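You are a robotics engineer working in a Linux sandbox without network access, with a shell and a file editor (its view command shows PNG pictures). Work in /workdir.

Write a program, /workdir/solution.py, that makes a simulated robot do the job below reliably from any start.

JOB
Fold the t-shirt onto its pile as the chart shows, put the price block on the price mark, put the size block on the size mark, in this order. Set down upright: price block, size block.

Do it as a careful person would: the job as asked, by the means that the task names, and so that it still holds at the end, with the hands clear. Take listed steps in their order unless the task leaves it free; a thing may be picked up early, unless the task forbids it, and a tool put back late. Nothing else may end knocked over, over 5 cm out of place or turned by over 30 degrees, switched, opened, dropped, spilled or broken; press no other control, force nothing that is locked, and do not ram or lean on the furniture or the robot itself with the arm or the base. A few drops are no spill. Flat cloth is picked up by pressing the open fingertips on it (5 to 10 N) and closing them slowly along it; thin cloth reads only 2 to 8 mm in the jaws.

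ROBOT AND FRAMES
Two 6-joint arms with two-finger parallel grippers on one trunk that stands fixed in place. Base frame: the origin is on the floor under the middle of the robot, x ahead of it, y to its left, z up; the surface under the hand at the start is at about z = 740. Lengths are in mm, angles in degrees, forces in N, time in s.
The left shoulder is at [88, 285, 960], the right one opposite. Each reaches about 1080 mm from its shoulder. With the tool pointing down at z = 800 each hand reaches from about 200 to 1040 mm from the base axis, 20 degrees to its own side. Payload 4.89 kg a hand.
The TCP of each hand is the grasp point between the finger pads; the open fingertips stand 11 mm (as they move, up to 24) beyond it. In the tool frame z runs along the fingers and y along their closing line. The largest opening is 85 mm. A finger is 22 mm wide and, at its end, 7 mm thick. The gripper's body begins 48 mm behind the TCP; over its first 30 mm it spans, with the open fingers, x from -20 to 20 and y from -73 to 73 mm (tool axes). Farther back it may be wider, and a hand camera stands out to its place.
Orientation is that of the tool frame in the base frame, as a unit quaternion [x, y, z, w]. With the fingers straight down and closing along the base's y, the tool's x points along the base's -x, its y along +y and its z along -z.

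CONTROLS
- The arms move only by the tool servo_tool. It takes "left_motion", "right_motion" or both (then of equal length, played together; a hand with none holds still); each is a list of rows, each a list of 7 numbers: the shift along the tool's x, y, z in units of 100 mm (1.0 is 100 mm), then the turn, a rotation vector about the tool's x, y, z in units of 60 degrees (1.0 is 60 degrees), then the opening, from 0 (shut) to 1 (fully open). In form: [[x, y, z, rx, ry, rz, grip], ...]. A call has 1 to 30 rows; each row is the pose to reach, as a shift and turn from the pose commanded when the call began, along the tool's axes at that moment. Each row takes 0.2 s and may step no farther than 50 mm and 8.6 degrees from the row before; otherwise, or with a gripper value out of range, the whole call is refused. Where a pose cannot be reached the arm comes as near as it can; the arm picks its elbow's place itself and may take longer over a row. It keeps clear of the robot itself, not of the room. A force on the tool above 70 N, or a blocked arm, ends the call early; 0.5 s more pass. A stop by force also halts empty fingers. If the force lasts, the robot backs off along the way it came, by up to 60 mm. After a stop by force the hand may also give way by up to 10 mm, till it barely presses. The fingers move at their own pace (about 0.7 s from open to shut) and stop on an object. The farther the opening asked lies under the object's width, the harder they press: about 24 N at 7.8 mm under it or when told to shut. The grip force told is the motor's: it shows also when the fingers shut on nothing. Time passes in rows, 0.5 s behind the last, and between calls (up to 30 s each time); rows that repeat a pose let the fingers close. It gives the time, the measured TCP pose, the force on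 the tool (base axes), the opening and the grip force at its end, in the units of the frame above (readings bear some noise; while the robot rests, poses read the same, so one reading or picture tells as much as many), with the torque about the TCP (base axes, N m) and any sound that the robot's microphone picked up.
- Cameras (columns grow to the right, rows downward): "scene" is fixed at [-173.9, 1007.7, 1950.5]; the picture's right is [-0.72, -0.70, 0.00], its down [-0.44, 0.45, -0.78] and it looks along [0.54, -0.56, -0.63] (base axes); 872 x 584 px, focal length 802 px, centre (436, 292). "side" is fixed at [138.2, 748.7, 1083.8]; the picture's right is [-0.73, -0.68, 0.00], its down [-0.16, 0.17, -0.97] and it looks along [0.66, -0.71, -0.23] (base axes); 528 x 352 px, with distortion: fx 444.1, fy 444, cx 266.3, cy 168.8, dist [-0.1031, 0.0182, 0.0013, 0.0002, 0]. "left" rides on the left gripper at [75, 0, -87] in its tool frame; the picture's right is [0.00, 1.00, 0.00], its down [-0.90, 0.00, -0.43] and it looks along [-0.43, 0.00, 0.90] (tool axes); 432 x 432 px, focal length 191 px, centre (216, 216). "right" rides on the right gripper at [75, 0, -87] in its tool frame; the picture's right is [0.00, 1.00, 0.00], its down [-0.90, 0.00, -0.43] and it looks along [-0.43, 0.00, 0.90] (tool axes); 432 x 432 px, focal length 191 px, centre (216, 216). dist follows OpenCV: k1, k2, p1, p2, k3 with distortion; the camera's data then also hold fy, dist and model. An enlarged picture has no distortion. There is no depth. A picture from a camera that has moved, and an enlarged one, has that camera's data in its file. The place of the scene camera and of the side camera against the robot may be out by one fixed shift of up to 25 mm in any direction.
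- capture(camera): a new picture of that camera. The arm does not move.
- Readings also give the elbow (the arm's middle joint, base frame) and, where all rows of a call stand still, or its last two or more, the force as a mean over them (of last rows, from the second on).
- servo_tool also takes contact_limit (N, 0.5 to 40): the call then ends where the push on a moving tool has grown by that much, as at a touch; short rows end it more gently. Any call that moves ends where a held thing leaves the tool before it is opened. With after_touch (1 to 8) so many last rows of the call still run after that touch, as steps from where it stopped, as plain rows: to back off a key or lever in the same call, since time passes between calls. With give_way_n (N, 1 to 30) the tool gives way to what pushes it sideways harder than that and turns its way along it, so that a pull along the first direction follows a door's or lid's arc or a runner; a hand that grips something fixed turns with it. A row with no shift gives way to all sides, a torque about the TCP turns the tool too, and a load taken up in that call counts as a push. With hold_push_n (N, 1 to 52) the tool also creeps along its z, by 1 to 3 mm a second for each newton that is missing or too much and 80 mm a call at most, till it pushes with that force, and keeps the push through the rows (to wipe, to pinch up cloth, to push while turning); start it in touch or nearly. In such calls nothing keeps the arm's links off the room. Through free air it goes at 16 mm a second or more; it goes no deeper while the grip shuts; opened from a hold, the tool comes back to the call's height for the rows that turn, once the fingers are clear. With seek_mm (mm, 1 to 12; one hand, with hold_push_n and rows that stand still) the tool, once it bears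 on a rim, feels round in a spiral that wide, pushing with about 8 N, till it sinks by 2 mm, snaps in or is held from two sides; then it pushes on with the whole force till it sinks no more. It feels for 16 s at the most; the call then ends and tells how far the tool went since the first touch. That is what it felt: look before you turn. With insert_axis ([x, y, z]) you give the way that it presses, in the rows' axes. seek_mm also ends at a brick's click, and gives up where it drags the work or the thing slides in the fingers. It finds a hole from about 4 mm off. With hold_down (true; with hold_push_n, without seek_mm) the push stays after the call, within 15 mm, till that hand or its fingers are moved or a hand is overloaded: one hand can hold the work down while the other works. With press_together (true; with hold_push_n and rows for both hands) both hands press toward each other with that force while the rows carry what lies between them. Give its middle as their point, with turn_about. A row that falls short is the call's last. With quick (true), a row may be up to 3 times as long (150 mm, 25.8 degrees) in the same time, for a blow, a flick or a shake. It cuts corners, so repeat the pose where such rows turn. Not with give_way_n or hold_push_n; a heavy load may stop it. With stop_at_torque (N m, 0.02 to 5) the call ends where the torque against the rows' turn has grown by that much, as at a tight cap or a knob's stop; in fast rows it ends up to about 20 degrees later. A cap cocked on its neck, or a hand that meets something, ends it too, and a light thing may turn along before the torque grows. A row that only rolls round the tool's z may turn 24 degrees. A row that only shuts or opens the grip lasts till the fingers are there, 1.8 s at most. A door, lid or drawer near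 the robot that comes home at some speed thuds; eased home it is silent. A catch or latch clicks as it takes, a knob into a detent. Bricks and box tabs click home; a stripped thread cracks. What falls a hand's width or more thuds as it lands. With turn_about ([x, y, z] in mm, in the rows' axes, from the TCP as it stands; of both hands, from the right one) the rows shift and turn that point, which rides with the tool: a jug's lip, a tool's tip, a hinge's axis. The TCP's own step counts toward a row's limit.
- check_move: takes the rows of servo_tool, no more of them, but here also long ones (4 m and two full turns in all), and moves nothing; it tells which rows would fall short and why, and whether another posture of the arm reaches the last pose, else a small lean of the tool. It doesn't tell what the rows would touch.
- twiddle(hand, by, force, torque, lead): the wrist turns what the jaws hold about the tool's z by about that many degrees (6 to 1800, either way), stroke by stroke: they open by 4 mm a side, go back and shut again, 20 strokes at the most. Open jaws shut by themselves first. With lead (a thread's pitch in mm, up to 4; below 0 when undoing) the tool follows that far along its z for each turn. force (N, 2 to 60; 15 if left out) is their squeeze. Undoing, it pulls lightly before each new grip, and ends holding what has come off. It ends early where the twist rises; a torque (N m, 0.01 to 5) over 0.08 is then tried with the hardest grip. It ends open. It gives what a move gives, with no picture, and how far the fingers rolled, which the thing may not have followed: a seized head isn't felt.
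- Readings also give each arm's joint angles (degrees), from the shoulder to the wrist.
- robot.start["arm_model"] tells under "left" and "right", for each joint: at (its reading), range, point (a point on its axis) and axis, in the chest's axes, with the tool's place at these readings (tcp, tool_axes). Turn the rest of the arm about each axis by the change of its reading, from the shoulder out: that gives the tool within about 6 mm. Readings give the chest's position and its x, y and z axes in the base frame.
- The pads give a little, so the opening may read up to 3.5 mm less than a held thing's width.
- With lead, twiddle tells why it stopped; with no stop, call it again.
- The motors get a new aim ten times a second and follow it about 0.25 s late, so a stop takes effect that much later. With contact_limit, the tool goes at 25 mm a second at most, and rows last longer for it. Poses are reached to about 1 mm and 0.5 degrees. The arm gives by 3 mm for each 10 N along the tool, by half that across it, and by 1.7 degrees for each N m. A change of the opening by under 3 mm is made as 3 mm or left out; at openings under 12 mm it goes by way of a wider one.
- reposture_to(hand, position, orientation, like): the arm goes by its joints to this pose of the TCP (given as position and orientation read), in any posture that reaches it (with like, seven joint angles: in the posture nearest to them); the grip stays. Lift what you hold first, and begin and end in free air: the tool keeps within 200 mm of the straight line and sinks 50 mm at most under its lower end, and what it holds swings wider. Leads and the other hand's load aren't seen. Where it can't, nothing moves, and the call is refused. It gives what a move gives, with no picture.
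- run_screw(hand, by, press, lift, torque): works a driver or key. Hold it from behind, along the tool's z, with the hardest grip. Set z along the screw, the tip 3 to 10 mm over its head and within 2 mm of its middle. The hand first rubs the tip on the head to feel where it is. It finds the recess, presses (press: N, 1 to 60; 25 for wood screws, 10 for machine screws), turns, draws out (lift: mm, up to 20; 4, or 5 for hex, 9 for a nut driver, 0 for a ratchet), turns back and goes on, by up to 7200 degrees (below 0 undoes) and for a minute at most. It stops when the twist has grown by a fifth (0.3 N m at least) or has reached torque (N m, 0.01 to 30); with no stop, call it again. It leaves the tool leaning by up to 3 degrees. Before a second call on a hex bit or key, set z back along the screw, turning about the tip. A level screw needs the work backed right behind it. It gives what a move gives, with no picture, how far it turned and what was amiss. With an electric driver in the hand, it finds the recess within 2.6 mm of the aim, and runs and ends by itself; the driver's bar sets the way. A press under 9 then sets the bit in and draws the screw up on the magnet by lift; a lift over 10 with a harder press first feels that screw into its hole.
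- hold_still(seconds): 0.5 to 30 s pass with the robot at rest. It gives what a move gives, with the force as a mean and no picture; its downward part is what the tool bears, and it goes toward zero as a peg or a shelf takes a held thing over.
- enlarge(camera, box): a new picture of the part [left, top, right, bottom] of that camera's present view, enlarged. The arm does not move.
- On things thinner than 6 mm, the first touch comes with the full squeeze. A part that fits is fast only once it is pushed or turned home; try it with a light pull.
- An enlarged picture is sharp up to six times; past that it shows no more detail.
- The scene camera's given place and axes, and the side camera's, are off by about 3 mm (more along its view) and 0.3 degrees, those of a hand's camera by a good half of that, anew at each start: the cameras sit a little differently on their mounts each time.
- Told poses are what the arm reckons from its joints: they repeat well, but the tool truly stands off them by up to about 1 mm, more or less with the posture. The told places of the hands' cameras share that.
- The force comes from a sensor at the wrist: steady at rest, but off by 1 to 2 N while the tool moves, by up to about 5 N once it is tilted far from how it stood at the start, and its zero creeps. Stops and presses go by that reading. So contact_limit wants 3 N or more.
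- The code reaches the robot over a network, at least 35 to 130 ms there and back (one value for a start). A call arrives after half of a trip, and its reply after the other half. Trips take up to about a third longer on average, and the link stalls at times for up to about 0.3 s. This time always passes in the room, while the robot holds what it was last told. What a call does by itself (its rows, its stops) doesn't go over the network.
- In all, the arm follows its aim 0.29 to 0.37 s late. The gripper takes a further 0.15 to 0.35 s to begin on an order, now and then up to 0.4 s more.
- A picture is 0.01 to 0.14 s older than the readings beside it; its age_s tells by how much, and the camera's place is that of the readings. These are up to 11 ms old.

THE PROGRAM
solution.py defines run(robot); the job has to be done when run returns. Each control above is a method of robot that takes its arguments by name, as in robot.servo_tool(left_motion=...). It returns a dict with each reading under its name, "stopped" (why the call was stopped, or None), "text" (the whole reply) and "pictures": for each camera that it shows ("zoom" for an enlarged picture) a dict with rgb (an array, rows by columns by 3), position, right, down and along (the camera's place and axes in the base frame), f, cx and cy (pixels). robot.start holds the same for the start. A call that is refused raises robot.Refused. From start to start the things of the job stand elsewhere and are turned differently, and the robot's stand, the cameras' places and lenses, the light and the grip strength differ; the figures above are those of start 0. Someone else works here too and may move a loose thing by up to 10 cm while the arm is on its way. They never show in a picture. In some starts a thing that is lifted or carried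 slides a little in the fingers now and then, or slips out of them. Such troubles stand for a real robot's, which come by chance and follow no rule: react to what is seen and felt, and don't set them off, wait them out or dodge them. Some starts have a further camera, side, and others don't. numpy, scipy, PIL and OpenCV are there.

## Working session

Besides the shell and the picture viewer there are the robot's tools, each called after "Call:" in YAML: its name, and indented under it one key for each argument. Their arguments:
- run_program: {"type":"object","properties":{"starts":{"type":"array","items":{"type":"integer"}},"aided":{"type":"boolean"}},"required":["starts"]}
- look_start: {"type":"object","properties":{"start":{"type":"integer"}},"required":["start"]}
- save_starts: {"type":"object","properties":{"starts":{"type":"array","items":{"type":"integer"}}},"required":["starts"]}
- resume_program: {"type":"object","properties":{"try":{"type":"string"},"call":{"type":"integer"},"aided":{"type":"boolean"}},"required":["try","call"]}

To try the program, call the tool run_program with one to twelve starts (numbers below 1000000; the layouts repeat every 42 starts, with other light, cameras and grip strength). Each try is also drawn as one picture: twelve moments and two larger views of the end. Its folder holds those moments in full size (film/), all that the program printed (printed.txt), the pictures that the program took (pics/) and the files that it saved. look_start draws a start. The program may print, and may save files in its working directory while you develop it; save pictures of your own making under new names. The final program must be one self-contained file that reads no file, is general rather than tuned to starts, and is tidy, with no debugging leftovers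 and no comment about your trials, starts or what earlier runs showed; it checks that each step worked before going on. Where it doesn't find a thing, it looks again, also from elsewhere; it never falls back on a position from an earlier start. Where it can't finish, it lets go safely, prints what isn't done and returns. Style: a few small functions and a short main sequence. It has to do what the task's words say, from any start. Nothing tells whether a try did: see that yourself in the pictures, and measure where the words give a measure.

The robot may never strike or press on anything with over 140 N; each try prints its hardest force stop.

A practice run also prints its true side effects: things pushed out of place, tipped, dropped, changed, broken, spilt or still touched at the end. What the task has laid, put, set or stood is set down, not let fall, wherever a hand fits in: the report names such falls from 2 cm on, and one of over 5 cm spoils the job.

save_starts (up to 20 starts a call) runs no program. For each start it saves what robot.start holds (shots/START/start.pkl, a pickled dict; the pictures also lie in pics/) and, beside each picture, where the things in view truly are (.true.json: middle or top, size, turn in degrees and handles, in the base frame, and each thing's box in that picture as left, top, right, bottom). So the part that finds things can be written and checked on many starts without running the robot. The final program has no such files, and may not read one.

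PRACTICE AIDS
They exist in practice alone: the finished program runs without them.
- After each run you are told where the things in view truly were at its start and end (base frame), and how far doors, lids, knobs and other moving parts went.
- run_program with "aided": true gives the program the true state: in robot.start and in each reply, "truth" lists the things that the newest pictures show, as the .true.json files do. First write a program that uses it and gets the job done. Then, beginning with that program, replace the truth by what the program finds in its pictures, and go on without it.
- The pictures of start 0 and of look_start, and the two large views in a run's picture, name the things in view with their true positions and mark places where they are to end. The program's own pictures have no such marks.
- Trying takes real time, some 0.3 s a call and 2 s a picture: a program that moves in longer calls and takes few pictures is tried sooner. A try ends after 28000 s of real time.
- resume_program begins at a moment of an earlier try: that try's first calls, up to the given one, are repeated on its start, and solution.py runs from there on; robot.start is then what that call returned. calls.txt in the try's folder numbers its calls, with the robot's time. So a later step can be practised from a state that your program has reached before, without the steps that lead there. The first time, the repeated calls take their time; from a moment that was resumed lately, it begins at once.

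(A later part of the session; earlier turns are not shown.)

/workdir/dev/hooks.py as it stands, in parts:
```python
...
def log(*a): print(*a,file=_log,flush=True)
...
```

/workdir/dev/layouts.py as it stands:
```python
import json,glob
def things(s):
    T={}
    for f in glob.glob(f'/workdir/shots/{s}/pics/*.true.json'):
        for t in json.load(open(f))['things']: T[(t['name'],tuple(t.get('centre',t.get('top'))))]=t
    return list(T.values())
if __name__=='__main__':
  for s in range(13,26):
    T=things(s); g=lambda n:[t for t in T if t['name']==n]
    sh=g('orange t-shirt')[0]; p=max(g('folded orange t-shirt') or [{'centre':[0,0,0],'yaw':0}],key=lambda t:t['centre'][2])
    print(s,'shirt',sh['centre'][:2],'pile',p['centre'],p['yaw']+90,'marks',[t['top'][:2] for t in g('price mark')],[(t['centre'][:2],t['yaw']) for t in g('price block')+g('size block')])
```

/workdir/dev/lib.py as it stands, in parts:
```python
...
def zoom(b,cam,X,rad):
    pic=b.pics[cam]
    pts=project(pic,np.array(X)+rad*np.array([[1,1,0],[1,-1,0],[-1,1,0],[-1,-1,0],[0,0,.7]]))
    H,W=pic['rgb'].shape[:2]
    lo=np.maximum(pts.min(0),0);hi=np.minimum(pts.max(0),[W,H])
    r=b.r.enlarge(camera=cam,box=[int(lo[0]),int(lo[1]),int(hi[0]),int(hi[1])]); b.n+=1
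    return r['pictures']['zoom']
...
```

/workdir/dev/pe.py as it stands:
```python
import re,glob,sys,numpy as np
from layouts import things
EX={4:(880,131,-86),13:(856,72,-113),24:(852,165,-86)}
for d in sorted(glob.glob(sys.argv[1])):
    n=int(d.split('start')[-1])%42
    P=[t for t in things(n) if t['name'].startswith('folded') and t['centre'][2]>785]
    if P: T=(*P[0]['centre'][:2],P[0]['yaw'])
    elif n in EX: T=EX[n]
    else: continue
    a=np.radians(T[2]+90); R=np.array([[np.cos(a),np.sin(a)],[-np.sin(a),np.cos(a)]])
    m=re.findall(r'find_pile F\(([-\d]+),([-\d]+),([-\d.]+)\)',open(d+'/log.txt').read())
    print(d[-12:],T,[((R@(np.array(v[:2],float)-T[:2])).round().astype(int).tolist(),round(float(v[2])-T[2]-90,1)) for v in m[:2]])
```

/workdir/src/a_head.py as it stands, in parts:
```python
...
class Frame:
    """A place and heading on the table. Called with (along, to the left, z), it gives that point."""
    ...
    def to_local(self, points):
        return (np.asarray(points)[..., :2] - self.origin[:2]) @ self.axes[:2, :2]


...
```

Call:
run_program:
  starts: [168,170,175,178,180,182,184,185,188,189,192,193]
  aided: true

```text
start 168: the program ran to its end; ended at 238 s after 123 calls; force stops 0; side effects: none; picture: runs/046_start168/film.png
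truly, at the start (base frame, mm): orange t-shirt middle [866.0, -223.0, 742.0], its own corners (two of the hem, then the upper outer ends) [[636.0, -393.0, 742.0], [633.0, -60.0, 742.0], [978.0, 30.0, 743.0], [984.0, -474.0, 743.0]], the middle of its top edge [1069.0, -221.0, 742.0], 100% lying open; price block middle [665.0, 371.0, 757.0], turned 94.0 degrees; price mark top [647.0, 240.0, 740.0], turned -90.0 degrees; size block middle [803.0, 378.0, 757.0], turned 112.0 degrees; size mark top [647.0, 145.0, 740.0], turned -90.0 degrees; folded orange t-shirt middle [790.0, 176.0, 792.0], turned -79.0 degrees; folded orange t-shirt middle [801.0, 182.0, 771.0], turned -78.0 degrees; folded orange t-shirt middle [795.0, 186.0, 750.0], turned -80.0 degrees
truly, at the end (base frame, mm): orange t-shirt middle [781.0, 173.0, 814.0], its own corners (two of the hem, then the upper outer ends) [[888.0, 233.0, 815.0], [908.0, 167.0, 816.0], [769.0, 208.0, 822.0], [802.0, 120.0, 811.0]], the middle of its top edge [877.0, 192.0, 808.0], 28% lying open; price block middle [646.0, 240.0, 757.0], turned 90.0 degrees; price mark top [647.0, 240.0, 740.0], turned -90.0 degrees; size block middle [647.0, 144.0, 757.0], turned 90.0 degrees; size mark top [647.0, 145.0, 740.0], turned -90.0 degrees; folded orange t-shirt middle [790.0, 176.0, 792.0], turned -79.0 degrees; folded orange t-shirt middle [801.0, 182.0, 771.0], turned -78.0 degrees; folded orange t-shirt middle [795.0, 186.0, 750.0], turned -80.0 degrees; basket tray middle [545.0, -945.0, 978.0], turned 179.0 degrees

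start 170: the program ran to its end; ended at 217 s after 124 calls; force stops 0; side effects: none; picture: runs/046_start170/film.png
truly, at the start (base frame, mm): orange t-shirt middle [867.0, -300.0, 742.0], its own corners (two of the hem, then the upper outer ends) [[634.0, -465.0, 742.0], [637.0, -132.0, 742.0], [984.0, -49.0, 743.0], [980.0, -554.0, 743.0]], the middle of its top edge [1070.0, -302.0, 742.0], 100% lying open; price block middle [702.0, 196.0, 757.0], turned -77.0 degrees; price mark top [647.0, 140.0, 740.0], turned -90.0 degrees; size block middle [765.0, 307.0, 757.0], turned 42.0 degrees; size mark top [647.0, 45.0, 740.0], turned -90.0 degrees; folded orange t-shirt middle [878.0, 70.0, 792.0], turned -89.0 degrees; folded orange t-shirt middle [891.0, 70.0, 771.0], turned -88.0 degrees; folded orange t-shirt middle [882.0, 73.0, 750.0], turned -91.0 degrees
truly, at the end (base frame, mm): orange t-shirt middle [870.0, 64.0, 813.0], its own corners (two of the hem, then the upper outer ends) [[987.0, 126.0, 813.0], [990.0, 43.0, 819.0], [859.0, 107.0, 815.0], [881.0, 15.0, 811.0]], the middle of its top edge [965.0, 65.0, 808.0], 30% lying open; price block middle [649.0, 141.0, 757.0], turned -91.0 degrees; price mark top [647.0, 140.0, 740.0], turned -90.0 degrees; size block middle [651.0, 45.0, 757.0], turned 90.0 degrees; size mark top [647.0, 45.0, 740.0], turned -90.0 degrees; folded orange t-shirt middle [878.0, 70.0, 792.0], turned -89.0 degrees; folded orange t-shirt middle [891.0, 70.0, 771.0], turned -88.0 degrees; folded orange t-shirt middle [882.0, 73.0, 750.0], turned -91.0 degrees

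start 175: the program ran to its end; ended at 243 s after 124 calls; force stops 0; side effects: none; picture: runs/046_start175/film.png
truly, at the start (base frame, mm): orange t-shirt middle [850.0, -287.0, 742.0], its own corners (two of the hem, then the upper outer ends) [[617.0, -452.0, 742.0], [620.0, -119.0, 742.0], [967.0, -36.0, 743.0], [963.0, -541.0, 743.0]], the middle of its top edge [1053.0, -289.0, 742.0], 100% lying open; price block middle [843.0, 335.0, 757.0], turned -28.0 degrees; price mark top [647.0, 190.0, 740.0], turned -90.0 degrees; size block middle [711.0, 329.0, 757.0], turned -43.0 degrees; size mark top [647.0, 95.0, 740.0], turned -90.0 degrees; folded orange t-shirt middle [854.0, 158.0, 792.0], turned -99.0 degrees; folded orange t-shirt middle [864.0, 149.0, 771.0], turned -98.0 degrees; folded orange t-shirt middle [858.0, 154.0, 750.0], turned -100.0 degrees
truly, at the end (base frame, mm): orange t-shirt middle [851.0, 162.0, 813.0], its own corners (two of the hem, then the upper outer ends) [[964.0, 178.0, 813.0], [964.0, 107.0, 813.0], [855.0, 213.0, 816.0], [871.0, 107.0, 811.0]], the middle of its top edge [950.0, 135.0, 808.0], 28% lying open; price block middle [646.0, 191.0, 757.0], turned -90.0 degrees; price mark top [647.0, 190.0, 740.0], turned -90.0 degrees; size block middle [648.0, 94.0, 757.0], turned -90.0 degrees; size mark top [647.0, 95.0, 740.0], turned -90.0 degrees; folded orange t-shirt middle [854.0, 158.0, 792.0], turned -99.0 degrees; folded orange t-shirt middle [864.0, 149.0, 771.0], turned -98.0 degrees; folded orange t-shirt middle [858.0, 154.0, 750.0], turned -100.0 degrees

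start 178: the program ran to its end; ended at 226 s after 123 calls; force stops 0; side effects: none; picture: runs/046_start178/film.png
truly, at the start (base frame, mm): orange t-shirt middle [841.0, -305.0, 742.0], its own corners (two of the hem, then the upper outer ends) [[622.0, -488.0, 742.0], [598.0, -156.0, 742.0], [937.0, -45.0, 743.0], [974.0, -548.0, 743.0]], the middle of its top edge [1043.0, -290.0, 742.0], 100% lying open; price block middle [643.0, 336.0, 757.0], turned 76.0 degrees; price mark top [647.0, 190.0, 740.0], turned -90.0 degrees; size block middle [837.0, 351.0, 757.0], turned 108.0 degrees; size mark top [647.0, 95.0, 740.0], turned -90.0 degrees; folded orange t-shirt middle [761.0, 161.0, 792.0], turned -93.0 degrees; folded orange t-shirt middle [772.0, 157.0, 771.0], turned -92.0 degrees; folded orange t-shirt middle [765.0, 160.0, 750.0], turned -95.0 degrees
truly, at the end (base frame, mm): orange t-shirt middle [758.0, 164.0, 814.0], its own corners (two of the hem, then the upper outer ends) [[876.0, 184.0, 816.0], [853.0, 129.0, 827.0], [765.0, 206.0, 819.0], [772.0, 116.0, 813.0]], the middle of its top edge [855.0, 152.0, 818.0], 27% lying open; price block middle [637.0, 182.0, 757.0], turned 95.0 degrees; price mark top [647.0, 190.0, 740.0], turned -90.0 degrees; size block middle [632.0, 98.0, 757.0], turned 90.0 degrees; size mark top [647.0, 95.0, 740.0], turned -90.0 degrees; folded orange t-shirt middle [767.0, 161.0, 792.0], turned -94.0 degrees; folded orange t-shirt middle [777.0, 156.0, 771.0], turned -93.0 degrees; folded orange t-shirt middle [771.0, 160.0, 750.0], turned -96.0 degrees

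start 180: the program ran to its end; ended at 230 s after 123 calls; force stops 0; side effects: none; picture: runs/046_start180/film.png
truly, at the start (base frame, mm): orange t-shirt middle [840.0, -269.0, 742.0], its own corners (two of the hem, then the upper outer ends) [[620.0, -451.0, 742.0], [598.0, -119.0, 742.0], [938.0, -9.0, 743.0], [972.0, -513.0, 743.0]], the middle of its top edge [1042.0, -255.0, 742.0], 100% lying open; price block middle [767.0, 283.0, 757.0], turned -113.0 degrees; price mark top [647.0, 190.0, 740.0], turned -90.0 degrees; size block middle [885.0, 335.0, 757.0], turned -173.0 degrees; size mark top [647.0, 95.0, 740.0], turned -90.0 degrees
truly, at the end (base frame, mm): orange t-shirt middle [783.0, 115.0, 815.0], its own corners (two of the hem, then the upper outer ends) [[890.0, 149.0, 817.0], [898.0, 90.0, 819.0], [779.0, 164.0, 819.0], [801.0, 51.0, 812.0]], the middle of its top edge [877.0, 131.0, 809.0], 27% lying open; price block middle [651.0, 192.0, 757.0], turned -90.0 degrees; price mark top [647.0, 190.0, 740.0], turned -90.0 degrees; size block middle [649.0, 96.0, 757.0], turned -90.0 degrees; size mark top [647.0, 95.0, 740.0], turned -90.0 degrees; folded orange t-shirt middle [795.0, 112.0, 792.0], turned -84.0 degrees; folded orange t-shirt middle [808.0, 116.0, 771.0], turned -83.0 degrees; folded orange t-shirt middle [801.0, 119.0, 750.0], turned -86.0 degrees

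start 182: the program ran to its end; ended at 230 s after 123 calls; force stops 0; side effects: none; picture: runs/046_start182/film.png
truly, at the start (base frame, mm): orange t-shirt middle [819.0, -201.0, 742.0], its own corners (two of the hem, then the upper outer ends) [[588.0, -368.0, 742.0], [587.0, -35.0, 742.0], [934.0, 51.0, 743.0], [934.0, -454.0, 743.0]], the middle of its top edge [1022.0, -201.0, 742.0], 100% lying open; price block middle [757.0, 364.0, 757.0], turned 46.0 degrees; price mark top [647.0, 240.0, 740.0], turned -90.0 degrees; size block middle [890.0, 334.0, 757.0], turned 10.0 degrees; size mark top [647.0, 145.0, 740.0], turned -90.0 degrees; folded orange t-shirt middle [773.0, 166.0, 792.0], turned -96.0 degrees; folded orange t-shirt middle [783.0, 160.0, 771.0], turned -95.0 degrees; folded orange t-shirt middle [777.0, 164.0, 750.0], turned -97.0 degrees
truly, at the end (base frame, mm): orange t-shirt middle [767.0, 167.0, 814.0], its own corners (two of the hem, then the upper outer ends) [[876.0, 176.0, 819.0], [863.0, 118.0, 820.0], [770.0, 213.0, 815.0], [786.0, 116.0, 811.0]], the middle of its top edge [868.0, 155.0, 813.0], 26% lying open; price block middle [649.0, 239.0, 757.0], turned 91.0 degrees; price mark top [647.0, 240.0, 740.0], turned -90.0 degrees; size block middle [646.0, 146.0, 757.0], turned 86.0 degrees; size mark top [647.0, 145.0, 740.0], turned -90.0 degrees; folded orange t-shirt middle [776.0, 166.0, 792.0], turned -96.0 degrees; folded orange t-shirt middle [786.0, 160.0, 771.0], turned -94.0 degrees; folded orange t-shirt middle [780.0, 164.0, 750.0], turned -97.0 degrees

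start 184: the program ran to its end; ended at 234 s after 125 calls; force stops 0; side effects: none; picture: runs/046_start184/film.png
truly, at the start (base frame, mm): orange t-shirt middle [899.0, -292.0, 742.0], its own corners (two of the hem, then the upper outer ends) [[656.0, -440.0, 742.0], [681.0, -108.0, 742.0], [1032.0, -49.0, 743.0], [994.0, -552.0, 743.0]], the middle of its top edge [1101.0, -307.0, 742.0], 100% lying open; price block middle [931.0, 351.0, 757.0], turned -35.0 degrees; price mark top [697.0, 190.0, 740.0], turned -90.0 degrees; size block middle [777.0, 350.0, 757.0], turned 58.0 degrees; size mark top [697.0, 95.0, 740.0], turned -90.0 degrees; folded orange t-shirt middle [838.0, 173.0, 792.0], turned -103.0 degrees; folded orange t-shirt middle [847.0, 163.0, 771.0], turned -102.0 degrees; folded orange t-shirt middle [842.0, 171.0, 750.0], turned -104.0 degrees
truly, at the end (base frame, mm): orange t-shirt middle [836.0, 174.0, 814.0], its own corners (two of the hem, then the upper outer ends) [[941.0, 195.0, 824.0], [935.0, 115.0, 813.0], [854.0, 217.0, 817.0], [862.0, 115.0, 812.0]], the middle of its top edge [937.0, 150.0, 813.0], 27% lying open; price block middle [699.0, 190.0, 757.0], turned -12.0 degrees; price mark top [697.0, 190.0, 740.0], turned -90.0 degrees; size block middle [696.0, 95.0, 757.0], turned 90.0 degrees; size mark top [697.0, 95.0, 740.0], turned -90.0 degrees; folded orange t-shirt middle [841.0, 172.0, 792.0], turned -101.0 degrees; folded orange t-shirt middle [850.0, 161.0, 771.0], turned -100.0 degrees; folded orange t-shirt middle [845.0, 169.0, 750.0], turned -103.0 degrees

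start 185: the program ran to its end; ended at 224 s after 123 calls; force stops 0; side effects: none; picture: runs/046_start185/film.png
truly, at the start (base frame, mm): orange t-shirt middle [850.0, -286.0, 742.0], its own corners (two of the hem, then the upper outer ends) [[619.0, -454.0, 742.0], [618.0, -121.0, 742.0], [964.0, -34.0, 743.0], [966.0, -538.0, 743.0]], the middle of its top edge [1053.0, -286.0, 742.0], 100% lying open; price block middle [642.0, 363.0, 757.0], turned 136.0 degrees; price mark top [647.0, 190.0, 740.0], turned -90.0 degrees; size block middle [828.0, 333.0, 757.0], turned 49.0 degrees; size mark top [647.0, 95.0, 740.0], turned -90.0 degrees; folded orange t-shirt middle [766.0, 144.0, 792.0], turned -68.0 degrees; folded orange t-shirt middle [777.0, 143.0, 771.0], turned -67.0 degrees; folded orange t-shirt middle [769.0, 147.0, 750.0], turned -69.0 degrees
truly, at the end (base frame, mm): orange t-shirt middle [760.0, 140.0, 814.0], its own corners (two of the hem, then the upper outer ends) [[846.0, 202.0, 812.0], [882.0, 156.0, 816.0], [742.0, 183.0, 820.0], [789.0, 97.0, 811.0]], the middle of its top edge [851.0, 183.0, 809.0], 28% lying open; price block middle [643.0, 208.0, 757.0], turned 23.0 degrees; price mark top [647.0, 190.0, 740.0], turned -90.0 degrees; size block middle [648.0, 95.0, 757.0], turned 113.0 degrees; size mark top [647.0, 95.0, 740.0], turned -90.0 degrees; folded orange t-shirt middle [767.0, 143.0, 792.0], turned -67.0 degrees; folded orange t-shirt middle [777.0, 142.0, 771.0], turned -66.0 degrees; folded orange t-shirt middle [770.0, 146.0, 750.0], turned -69.0 degrees

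start 188: the program ran to its end; ended at 246 s after 132 calls; force stops 0; side effects: none; picture: runs/046_start188/film.png
truly, at the start (base frame, mm): orange t-shirt middle [844.0, -319.0, 742.0], its own corners (two of the hem, then the upper outer ends) [[615.0, -489.0, 742.0], [610.0, -156.0, 742.0], [955.0, -65.0, 743.0], [962.0, -570.0, 743.0]], the middle of its top edge [1047.0, -316.0, 742.0], 100% lying open; price block middle [713.0, 297.0, 757.0], turned -11.0 degrees; price mark top [647.0, 190.0, 740.0], turned -90.0 degrees; size block middle [789.0, 307.0, 757.0], turned 150.0 degrees; size mark top [647.0, 95.0, 740.0], turned -90.0 degrees; folded orange t-shirt middle [811.0, 144.0, 792.0], turned -88.0 degrees; folded orange t-shirt middle [824.0, 145.0, 771.0], turned -87.0 degrees; folded orange t-shirt middle [816.0, 148.0, 750.0], turned -90.0 degrees
truly, at the end (base frame, mm): orange t-shirt middle [800.0, 150.0, 813.0], its own corners (two of the hem, then the upper outer ends) [[910.0, 181.0, 812.0], [921.0, 110.0, 815.0], [795.0, 197.0, 816.0], [806.0, 101.0, 812.0]], the middle of its top edge [899.0, 152.0, 808.0], 27% lying open; price block middle [646.0, 195.0, 757.0], turned -90.0 degrees; price mark top [647.0, 190.0, 740.0], turned -90.0 degrees; size block middle [643.0, 94.0, 757.0], turned 93.0 degrees; size mark top [647.0, 95.0, 740.0], turned -90.0 degrees; folded orange t-shirt middle [811.0, 144.0, 792.0], turned -89.0 degrees; folded orange t-shirt middle [824.0, 145.0, 771.0], turned -87.0 degrees; folded orange t-shirt middle [816.0, 148.0, 750.0], turned -90.0 degrees

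start 189: the program ran to its end; ended at 226 s after 123 calls; force stops 0; side effects: none; picture: runs/046_start189/film.png
truly, at the start (base frame, mm): orange t-shirt middle [867.0, -327.0, 742.0], its own corners (two of the hem, then the upper outer ends) [[635.0, -494.0, 742.0], [635.0, -161.0, 742.0], [982.0, -75.0, 743.0], [982.0, -580.0, 743.0]], the middle of its top edge [1070.0, -327.0, 742.0], 100% lying open; price block middle [823.0, 294.0, 757.0], turned -172.0 degrees; price mark top [647.0, 190.0, 740.0], turned -90.0 degrees; size block middle [727.0, 322.0, 757.0], turned 132.0 degrees; size mark top [647.0, 95.0, 740.0], turned -90.0 degrees; folded orange t-shirt middle [763.0, 127.0, 792.0], turned -104.0 degrees; folded orange t-shirt middle [772.0, 117.0, 771.0], turned -103.0 degrees; folded orange t-shirt middle [767.0, 126.0, 750.0], turned -106.0 degrees
truly, at the end (base frame, mm): orange t-shirt middle [764.0, 124.0, 814.0], its own corners (two of the hem, then the upper outer ends) [[880.0, 117.0, 817.0], [869.0, 70.0, 816.0], [781.0, 182.0, 816.0], [767.0, 77.0, 812.0]], the middle of its top edge [861.0, 105.0, 808.0], 27% lying open; price block middle [648.0, 185.0, 757.0], turned -103.0 degrees; price mark top [647.0, 190.0, 740.0], turned -90.0 degrees; size block middle [626.0, 94.0, 757.0], turned 77.0 degrees; size mark top [647.0, 95.0, 740.0], turned -90.0 degrees; folded orange t-shirt middle [766.0, 126.0, 792.0], turned -103.0 degrees; folded orange t-shirt middle [775.0, 115.0, 771.0], turned -102.0 degrees; folded orange t-shirt middle [770.0, 124.0, 750.0], turned -105.0 degrees

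start 192: the program ran to its end; ended at 228 s after 124 calls; force stops 0; side effects: none; picture: runs/046_start192/film.png
truly, at the start (base frame, mm): orange t-shirt middle [846.0, -288.0, 742.0], its own corners (two of the hem, then the upper outer ends) [[623.0, -466.0, 742.0], [606.0, -133.0, 742.0], [948.0, -30.0, 743.0], [973.0, -534.0, 743.0]], the middle of its top edge [1049.0, -278.0, 742.0], 100% lying open; price block middle [645.0, 279.0, 757.0], turned -133.0 degrees; price mark top [647.0, 190.0, 740.0], turned -90.0 degrees; size block middle [840.0, 340.0, 757.0], turned -61.0 degrees; size mark top [647.0, 95.0, 740.0], turned -90.0 degrees; folded orange t-shirt middle [852.0, 165.0, 792.0], turned -85.0 degrees; folded orange t-shirt middle [864.0, 168.0, 771.0], turned -84.0 degrees; folded orange t-shirt middle [858.0, 171.0, 750.0], turned -87.0 degrees
truly, at the end (base frame, mm): orange t-shirt middle [833.0, 167.0, 813.0], its own corners (two of the hem, then the upper outer ends) [[957.0, 206.0, 818.0], [952.0, 139.0, 813.0], [821.0, 215.0, 816.0], [852.0, 114.0, 812.0]], the middle of its top edge [926.0, 183.0, 808.0], 29% lying open; price block middle [647.0, 190.0, 757.0], turned -90.0 degrees; price mark top [647.0, 190.0, 740.0], turned -90.0 degrees; size block middle [646.0, 95.0, 757.0], turned -90.0 degrees; size mark top [647.0, 95.0, 740.0], turned -90.0 degrees; folded orange t-shirt middle [852.0, 165.0, 792.0], turned -85.0 degrees; folded orange t-shirt middle [864.0, 168.0, 771.0], turned -84.0 degrees; folded orange t-shirt middle [858.0, 171.0, 750.0], turned -87.0 degrees

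start 193: the program ran to its end; ended at 225 s after 123 calls; force stops 0; side effects: none; picture: runs/046_start193/film.png
truly, at the start (base frame, mm): orange t-shirt middle [837.0, -364.0, 742.0], its own corners (two of the hem, then the upper outer ends) [[618.0, -547.0, 742.0], [594.0, -215.0, 742.0], [933.0, -104.0, 743.0], [970.0, -607.0, 743.0]], the middle of its top edge [1039.0, -349.0, 742.0], 100% lying open; price block middle [643.0, 263.0, 757.0], turned -48.0 degrees; price mark top [647.0, 90.0, 740.0], turned -90.0 degrees; size block middle [732.0, 178.0, 757.0], turned 91.0 degrees; size mark top [647.0, -5.0, 740.0], turned -90.0 degrees; folded orange t-shirt middle [796.0, 1.0, 792.0], turned -87.0 degrees; folded orange t-shirt middle [809.0, 3.0, 771.0], turned -86.0 degrees; folded orange t-shirt middle [802.0, 6.0, 750.0], turned -88.0 degrees
truly, at the end (base frame, mm): orange t-shirt middle [792.0, 8.0, 815.0], its own corners (two of the hem, then the upper outer ends) [[889.0, 43.0, 812.0], [911.0, -21.0, 811.0], [786.0, 47.0, 817.0], [808.0, -41.0, 812.0]], the middle of its top edge [889.0, 21.0, 810.0], 27% lying open; price block middle [646.0, 91.0, 757.0], turned -90.0 degrees; price mark top [647.0, 90.0, 740.0], turned -90.0 degrees; size block middle [646.0, -5.0, 757.0], turned 91.0 degrees; size mark top [647.0, -5.0, 740.0], turned -90.0 degrees; folded orange t-shirt middle [801.0, 6.0, 792.0], turned -88.0 degrees; folded orange t-shirt middle [809.0, 4.0, 771.0], turned -86.0 degrees; folded orange t-shirt middle [803.0, 7.0, 750.0], turned -88.0 degrees
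```

```bash
cd /workdir/dev; cat ../runs/046*/printed.txt; python3 an1.py '../runs/046*'; python3 tv4.py '../runs/046*' | cut -c1-60; python3 scan.py '../runs/046*/scan*' >/dev/null
```

```text
046 168 before: sides -0.3 -0.5 fold -0.5 | after: fit [6. 6.] 0.4 share 0.89 edges [ 3.2  1.8 -0.5] kite [-41.  -0.] 0.9
046 170 before: sides 0.2 1.3 fold -0.6 | after: fit [-1.  5.] 4.2 share 0.75 edges [6.6 2.9 1.6] kite [-41. -13.] -0.2
046 175 before: sides -0.1 -1.1 fold 1.2 | after: fit [0. 1.] 0.0 share 0.99 edges [ 2.7 -0.3 -1.1] kite [-32.   3.] -6.0
046 178 before: sides 0.2 1.0 fold 1.5 | after: fit [3. 4.] -2.9 share 0.98 edges [-0.3 -1.6 -3.1] kite [-41.   3.] -0.5
046 180 before: sides -2.4 2.6 fold -1.5 | after: fit [4. 7.] 0.7 share 0.96 edges [ 0.8  0.4 -0.8] kite [-44.   9.] 10.1
046 182 before: sides -0.9 -1.5 fold 0.8 | after: fit [ 5. -1.] -1.1 share 0.94 edges [-0.7 -1.7 -1.5] kite [-37.   2.] -3.5
046 184 before: sides -0.8 -0.4 fold -0.6 | after: fit [2. 0.] -0.7 share 1.00 edges [ 1.9 -1.2 -1. ] kite [-29.   5.] -6.8
046 185 before: sides -1.7 2.0 fold -0.8 | after: fit [ 7. -1.] 1.9 share 0.98 edges [ 1.4  0.2 -0.6] kite [-37.   3.] 1.3
046 188 before: sides -1.5 0.9 fold 0.0 | after: fit [2. 1.] -0.5 share 0.89 edges [-0.9 -2.6 -0.7] kite [-40.   6.] 0.4
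046 189 before: sides -0.0 -0.8 fold -0.6 | after: fit [ 6. -4.] -0.4 share 0.99 edges [ 1.2 -1.7 -1. ] kite [-32.  -3.] -6.0
046 192 before: sides -0.2 0.9 fold -0.6 | after: fit [-2.  7.] -2.0 share 0.88 edges [ 0.3 -0.6 -2.1] kite [-51.  12.] 20.8
046 193 before: sides -0.3 1.7 fold -0.7 | after: fit [-3. -3.] 2.5 share 0.82 edges [ 2.1 -0.1  0.6] kite [-36.   6.] 13.8
168 miss [ 6. -5.  5.  8.]
170 miss [ -6. -11.   8.  13.]
175 miss [-2.  1.  1.  7.]
178 miss [ 4. -0. -1.  4.]
180 miss [ 5.  8. -3.  9.]
182 miss [ 7. -0. -5. -0.]
184 miss [ 1. -3.  4.  3.]
185 miss [ 9. -3.  2.  1.]
188 miss [ 2.  0. -2.  8.]
189 miss [ 5. -4.  5. -4.]
192 miss [-3.  0. -5.  6.]
193 miss [-4. -3. -0. 10.]
```

View /workdir/dev/t.png

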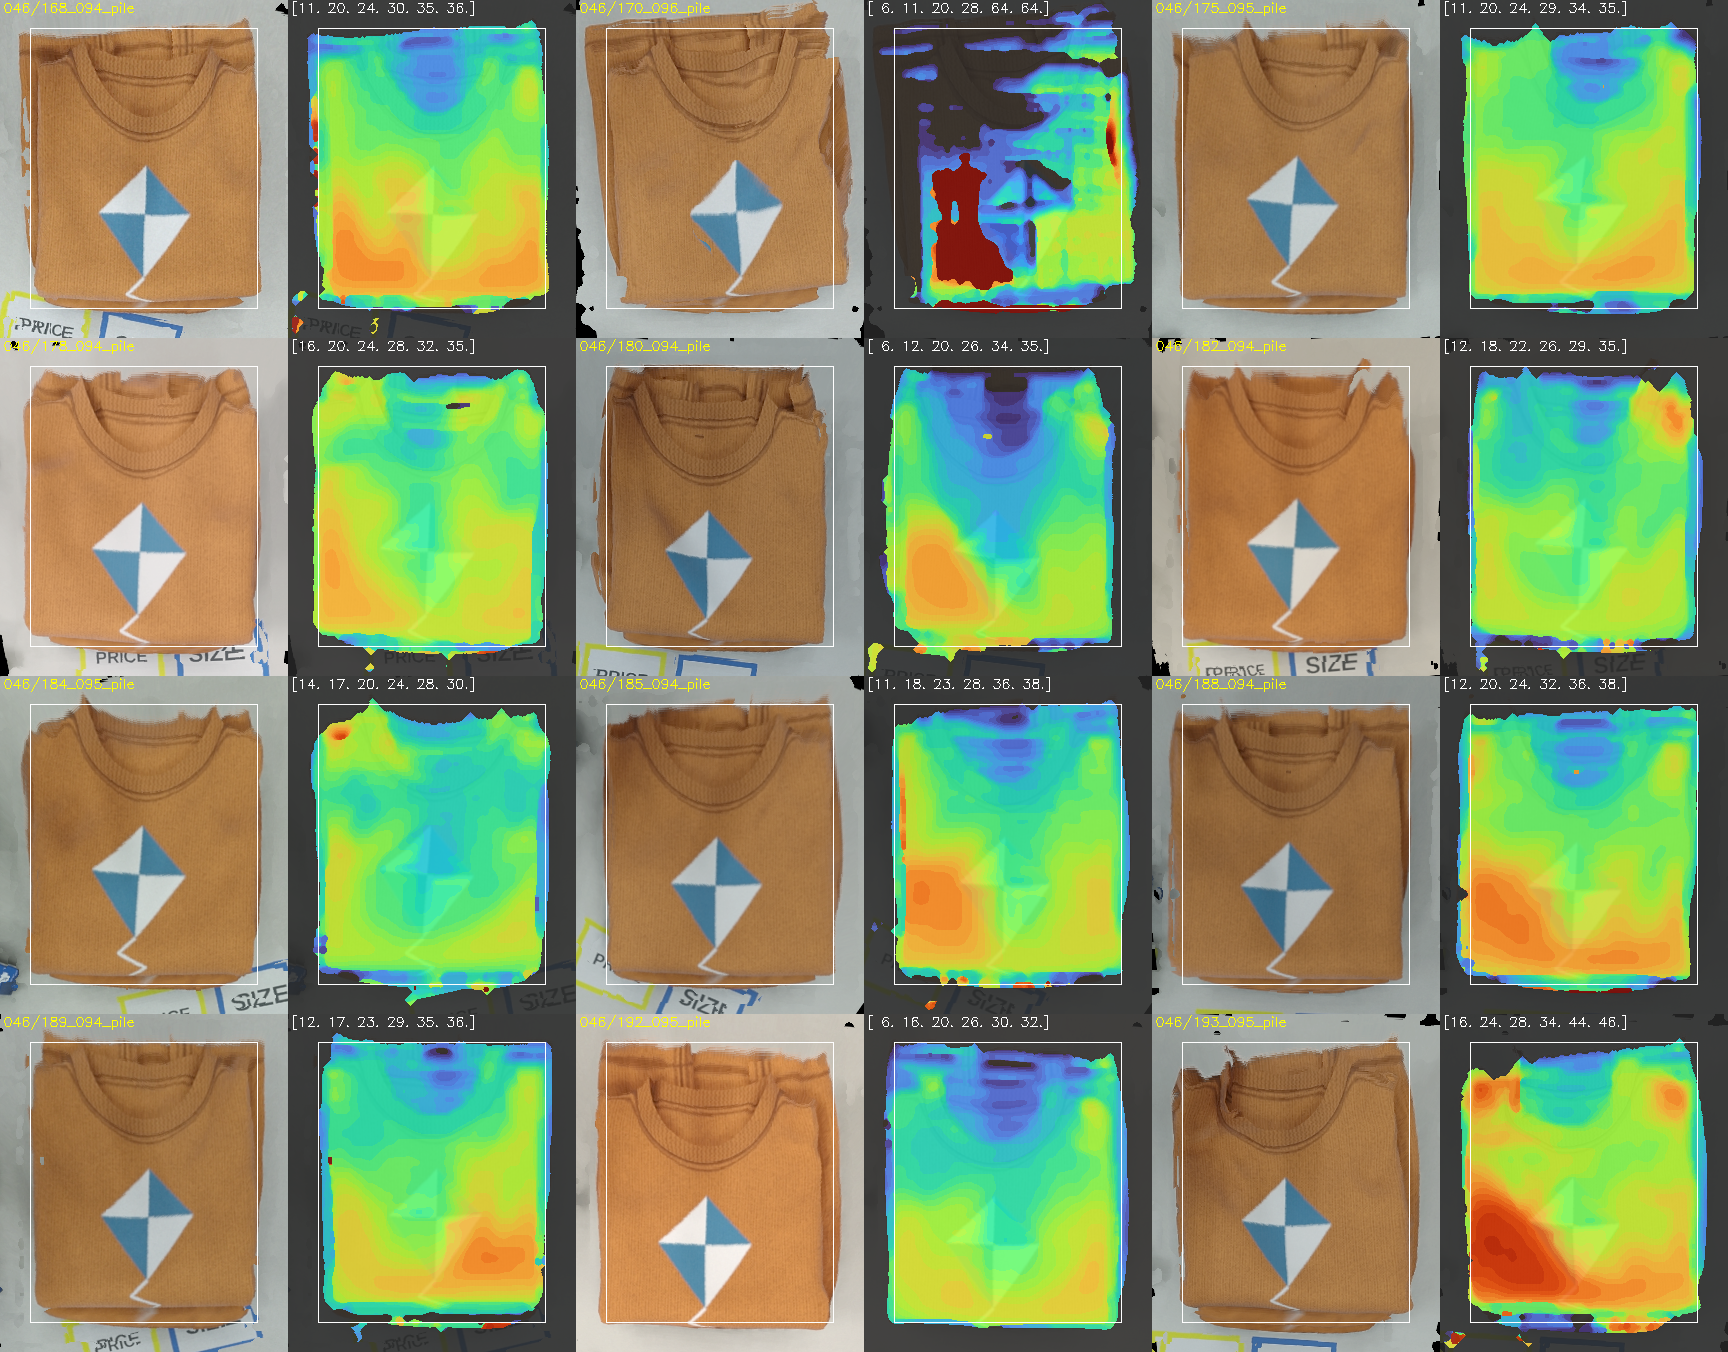

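```bash
cd /workdir/dev; cat > hn.py <<'EOF'
import re,glob,sys
from an1 import *
for d in sorted(glob.glob(sys.argv[1])):
    L=open(d+'/log.txt').read().split('\n'); out=[]; last=None; pile=None; done=False
    for i,l in enumerate(L):
        if l.startswith('   truth'):
            m=re.match(r'   truth ([\d.]+) (\[\[.*\]\]) (\[.*\])',l); last=(float(m[1]),np.array(eval(m[2])),np.array(eval(m[3])))
        m=re.search(r'find_band \(F\(([-\d]+),([-\d]+),([-\d.]+)\) ([\d.]+) ([\d.]+)',l)
        if m:
            f=Frame([float(m[1]),float(m[2])],float(m[3])); h=f.to_local(last[1][:2]); n=f.to_local(last[2])
            s=f'L{float(m[4]):.0f} W{float(m[5]):.0f} h{h[0].round().astype(int)}{h[1].round().astype(int)} n{n.round().astype(int)}'
            if float(m[4])<300 and (not out or out[-1][:3]!=s[:3] or abs(f.yaw+90)>20): out.append(s)
        m=re.search(r'pile fold end F\(([-\d]+),([-\d]+),([-\d.]+)\)',l)
        if m:
            f=Frame([float(m[1]),float(m[2])],float(m[3])); h=f.to_local(last[1][:2]); n=f.to_local(last[2])
            out.append(f'LAID top {last[0]-802:.0f} h{h[0].round().astype(int)}{h[1].round().astype(int)} n{n.round().astype(int)} d {h[:,0].mean()-n[0]:.0f}')
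    print(d[-3:],' | '.join(out))
EOF
python3 hn.py '../runs/046*'; python3 hn.py '../runs/045*'; python3 hn.py '../runs/034*'
```

```text
168 L228 W180 h[210 -36][207  37] n[216   2] | L211 W179 h[197 -38][197  36] n[197   1] | LAID top 34 h[220  37][226 -32] n[201  -1] d 22
170 L222 W190 h[198 -47][208  41] n[208  14] | L216 W187 h[193 -45][203  42] n[203  15] | L211 W189 h[196 -51][203  39] n[198  12] | LAID top 37 h[222  54][223 -29] n[199  -7] d 24
175 L235 W186 h[199 -30][208  36] n[219   9] | L228 W182 h[194 -27][203  39] n[214  12] | L215 W183 h[196 -28][207  40] n[204  13] | LAID top 32 h[217  34][227 -36] n[210 -10] d 13
178 L230 W187 h[203 -25][194  32] n[215   3] | L224 W183 h[200 -25][190  33] n[212   4] | L214 W181 h[196 -28][191  30] n[201   3] | LAID top 34 h[220  29][200 -28] n[201  -4] d 9
180 L224 W179 h[205 -35][203  27] n[210 -16] | L218 W176 h[202 -33][200  29] n[207 -14] | L213 W175 h[205 -33][203  30] n[203 -12] | LAID top 39 h[212  25][212 -35] n[196   8] d 15
182 L235 W186 h[203 -21][202  40] n[222  -2] | L228 W182 h[199 -20][198  41] n[218   0] | L221 W180 h[198 -20][197  40] n[209   1] | LAID top 46 h[210  18][201 -41] n[203  -4] d 3
184 L242 W184 h[197 -36][197  41] n[227   1] | L235 W180 h[193 -34][193  42] n[223   2] | L225 W180 h[192 -32][194  42] n[213   5] | LAID top 39 h[205  42][214 -38] n[208  -2] d 1
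185 L229 W182 h[199 -24][204  39] n[215  -2] | L216 W179 h[193 -26][201  37] n[204  -3] | LAID top 36 h[207  22][221 -34] n[204   3] d 10
188 L231 W189 h[200 -33][204  49] n[220  -6] | L225 W185 h[197 -32][200  50] n[217  -5] | L215 W184 h[191 -36][197  47] n[198  -5] | LAID top 33 h[215  31][222 -41] n[202   2] d 16
189 L227 W182 h[203 -25][203  23] n[216 -10] | L209 W175 h[199 -18][202  32] n[204  -1] | LAID top 36 h[228  19][227 -30] n[211   3] d 16
192 L225 W186 h[205 -29][201  41] n[214  -9] | L208 W181 h[198 -33][197  39] n[192  -9] | LAID top 31 h[224  32][213 -34] n[191  12] d 27
193 L236 W191 h[202 -30][210  37] n[223  -8] | L225 W188 h[194 -29][202  38] n[215  -7] | L215 W189 h[196 -32][205  35] n[205 -10] | LAID top 40 h[202  32][220 -34] n[201  10] d 10
127 L231 W181 h[204 -13][202  35] n[218  -2] | L224 W178 h[201 -12][200  36] n[215  -1] | L216 W178 h[196 -13][196  35] n[202  -1] | LAID top 35 h[220  12][223 -36] n[208   0] d 14
128 L231 W185 h[203 -26][210  45] n[215 -10] | L224 W182 h[198 -25][205  46] n[210  -8] | L219 W179 h[196 -27][206  46] n[204  -6] | LAID top 38 h[192  34][228 -39] n[207   5] d 3
129 L226 W179 h[202 -26][201  36] n[211  -2] | L215 W177 h[199 -30][200  32] n[203  -5] | LAID top 31 h[228  32][229 -28] n[206   2] d 23
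130 L226 W182 h[203 -29][201  33] n[215  -1] | L215 W179 h[195 -27][193  35] n[201   2] | LAID top 36 h[229  21][220 -32] n[209  -6] d 16
131 L234 W183 h[206 -25][205  44] n[221   5] | L228 W180 h[204 -25][203  44] n[219   6] | L217 W179 h[198 -27][195  39] n[201   5] | LAID top 32 h[224  31][226 -33] n[210  -2] d 16
132 L230 W190 h[206 -21][204  39] n[218  -6] | L223 W186 h[202 -20][200  40] n[214  -5] | L214 W182 h[200 -21][201  41] n[203  -3] | LAID top 35 h[230  21][226 -36] n[211   1] d 17
134 L234 W184 h[203 -25][204  34] n[221  -9] | L228 W181 h[199 -22][200  37] n[217  -7] | L219 W179 h[200 -20][202  38] n[210  -4] | LAID top 30 h[227  24][227 -35] n[217   5] d 9
135 L234 W184 h[205 -21][204  34] n[224  -5] | L227 W180 h[201 -19][200  36] n[220  -3] | L213 W177 h[196 -19][194  37] n[199   1] | LAID top 34 h[222  19][199 -29] n[205   1] d 6
137 L230 W186 h[202 -25][203  43] n[219 -11] | L224 W182 h[199 -24][200  44] n[216 -10] | L216 W180 h[198 -22][201  46] n[205  -6] | LAID top 32 h[226  21][226 -44] n[212   3] d 15
139 L232 W183 h[206 -36][196  29] n[217  -9] | L223 W180 h[200 -34][190  31] n[211  -7] | L216 W179 h[197 -37][192  27] n[205  -8] | LAID top 36 h[229  32][211 -23] n[212   8] d 8
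145 L228 W180 h[205 -25][199  32] n[216  -1] | L214 W177 h[192 -28][192  29] n[198  -1] | LAID top 37 h[224  26][213 -23] n[200  -1] d 19
149 L229 W189 h[204 -21][201  38] n[219  -6] | L213 W184 h[194 -20][193  39] n[197  -3] | LAID top 34 h[193  23][226 -42] n[205   2] d 5
t42 L231 W188 h[203 -30][207  36] n[215   8] | L223 W185 h[199 -28][203  38] n[211   9] | L212 W186 h[199 -32][201  35] n[201   6] | LAID top 29 h[214  39][225 -30] n[209   0] d 10
t43 L222 W178 h[202 -23][202  30] n[208   3] | L216 W175 h[199 -22][199  31] n[205   4] | L212 W175 h[199 -31][201  23] n[197  -3] | LAID top 36 h[210  36][212 -21] n[202   5] d 9
t49 L223 W175 h[193 -18][203  29] n[216  -8] | L218 W173 h[190 -15][200  32] n[213  -6] | L210 W173 h[189 -14][196  34] n[199  -3] | LAID top 34 h[191  15][209 -30] n[200   7] d 0
t52 L228 W189 h[208 -29][210  34] n[213  -9] | L216 W182 h[204 -27][208  37] n[204  -4] | LAID top 31 h[217  20][219 -38] n[205   3] d 13
t54 L221 W185 h[197 -38][198  30] n[207   4] | L216 W183 h[194 -36][196  32] n[204   5] | L213 W184 h[196 -41][194  27] n[198   3] | LAID top 38 h[207  45][208  -8] n[200   4] d 8
t56 L228 W182 h[202 -23][199  38] n[219  -1] | L214 W176 h[195 -23][191  35] n[202  -1] | LAID top 36 h[200  20][200 -41] n[202   2] d -2
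t57 L229 W184 h[203 -30][206  36] n[213   0] | L217 W180 h[201 -31][203  33] n[204   1] | LAID top 33 h[208  29][214 -34] n[205   0] d 6
t59 L233 W184 h[198 -17][203  35] n[221  -1] | L226 W180 h[194 -14][199  38] n[217   2] | L218 W179 h[194 -15][199  38] n[206   6] | LAID top 30 h[212  22][210 -33] n[215  -2] d -4
t60 L230 W190 h[203 -28][199  42] n[215  -9] | L223 W186 h[201 -25][196  44] n[212  -6] | L217 W184 h[198 -32][195  39] n[201 -10] | LAID top 33 h[204  26][202 -41] n[203   7] d -0
t62 L228 W176 h[202 -27][195  24] n[215  -1] | L216 W173 h[196 -28][189  22] n[200  -1] | LAID top 31 h[204  30][198 -16] n[204   6] d -3
t63 L232 W184 h[203 -24][206  38] n[221  -5] | L225 W181 h[199 -22][202  40] n[217  -3] | L217 W177 h[192 -21][195  41] n[201   0] | LAID top 33 h[206  20][206 -37] n[206   4] d -0
t64 L229 W181 h[200 -19][197  31] n[216 -10] | L211 W177 h[199 -18][193  34] n[200  -5] | LAID top 33 h[208  21][205 -38] n[204   8] d 3
```

```bash
cd /workdir/dev; python3 pe.py '../runs/046*'; grep -E "find_pile|lay_on|scoop" ../runs/046_start193/log.txt | cut -c1-220; python3 - <<'EOF'
import cv2,numpy as np,glob
T=[]
for n in (168,170,192,193,180,175):
    Z=sorted(glob.glob(f'../runs/046_start{n}/pics/*zoom.png'))[-4]; t=cv2.resize(cv2.imread(Z),(560,560)); cv2.putText(t,str(n),(5,20),0,.7,(0,0,255),2); T.append(t[::-1,::-1][:500])
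cv2.imwrite('t.png',np.vstack([np.hstack(T[:3]),np.hstack(T[3:])]))
EOF
```

```text
046_start168 (790.0, 176.0, -79.0) [([0, -1], 1.2), ([-1, -1], 0.7)]
046_start170 (878.0, 70.0, -89.0) [([-1, 0], 0.2), ([0, 0], 0.1)]
046_start175 (854.0, 158.0, -99.0) [([1, 1], 0.8), ([1, 1], 0.8)]
046_start178 (761.0, 161.0, -93.0) [([-1, 1], 0.5), ([-1, 0], 0.4)]
046_start180 (795.0, 112.0, -84.0) [([0, 0], 0.8), ([-1, 1], 0.9)]
046_start182 (773.0, 166.0, -96.0) [([1, 1], 1.0), ([2, 1], 0.9)]
046_start185 (766.0, 144.0, -68.0) [([2, 0], 1.1), ([2, -1], 1.2)]
046_start188 (811.0, 144.0, -88.0) [([-2, 2], 0.3), ([-3, 2], 0.5)]
046_start189 (763.0, 127.0, -104.0) [([-2, -4], 0.5), ([-2, -3], 0.7)]
046_start192 (852.0, 165.0, -85.0) [([-4, 0], 0.3), ([-3, -1], 0.4)]
046_start193 (796.0, 1.0, -87.0) [([1, 3], 0.2), ([4, 5], 0.5)]
  > find_pile F(797,4,3.2)
  > find_pile F(800,6,3.5)
[77] approach<scoop_up t=142 | l [ 586 -161  743] e[ 0.1 -0.   0.2] F[ 1.  -2.6 -0.3] w85.1 f0.1 | r [ 587 -308  743] e[-0.2  0.1 -0.3] F[-0.6 -2.   1.1] w85.1 f0.1 
[78] scoop_up<turn_onto_pile t=144 | l [ 586 -161  791] e[-0.1  0.2  0.5] F[ 0.9 -2.6 -0.6] w85.1 f0.0 | r [ 587 -309  791] e[ 0.2 -0.5 -0.5] F[ 1.4 -2.1  0.5] w85.1 f0.1 
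[79] scoop_up<turn_onto_pile t=147 | l [ 556 -156  760] e[ 0.1 -0.1  0.9] F[ 1.9 -2.6  2.3] w5.5 f21.4 | r [ 556 -312  760] e[ 0.8 -1.  -0.4] F[ 1.1 -2.5  3.6] w7.0 f18.0 
[80] carry<lay_on_pile t=150 | l [ 684 -154  959] e[ 0.8 -0.   0. ] F[ 0.9 -2.4 -0.5] w5.2 f20.7 | r [ 685 -309  960] e[ 1.2  0.2 -0.6] F[ 1.  -1.9  0.6] w6.7 f17.7 
[81] carry<lay_on_pile t=153 | l [ 657   78 1026] e[ 0.3 -0.3 -0.3] F[ 1.  -2.8 -0.9] w5.2 f20.6 | r [ 665  -77 1026] e[ 0.9  0.1 -1.9] F[ 0.4 -1.2  1. ] w6.7 f17.9 
[82] carry<lay_on_pile t=158 | l [804  88 846] e[0.5 0.1 0.6] F[ 0.9 -2.1  0.5] w5.2 f20.9 | r [812 -67 847] e[0.  0.7 0.5] F[ 0.3 -1.5  2.5] w6.7 f17.4 
[83] lay_on_pile<turn_onto_pile t=161 | l [843  84 957] e[0.2 0.5 0.3] F[ 0.6 -2.2 -0.4] w84.7 f0.0 | r [850 -62 958] e[-0.5  1.1  0.5] F[-0.1 -1.4  2.4] w85.1 f0.0 
```

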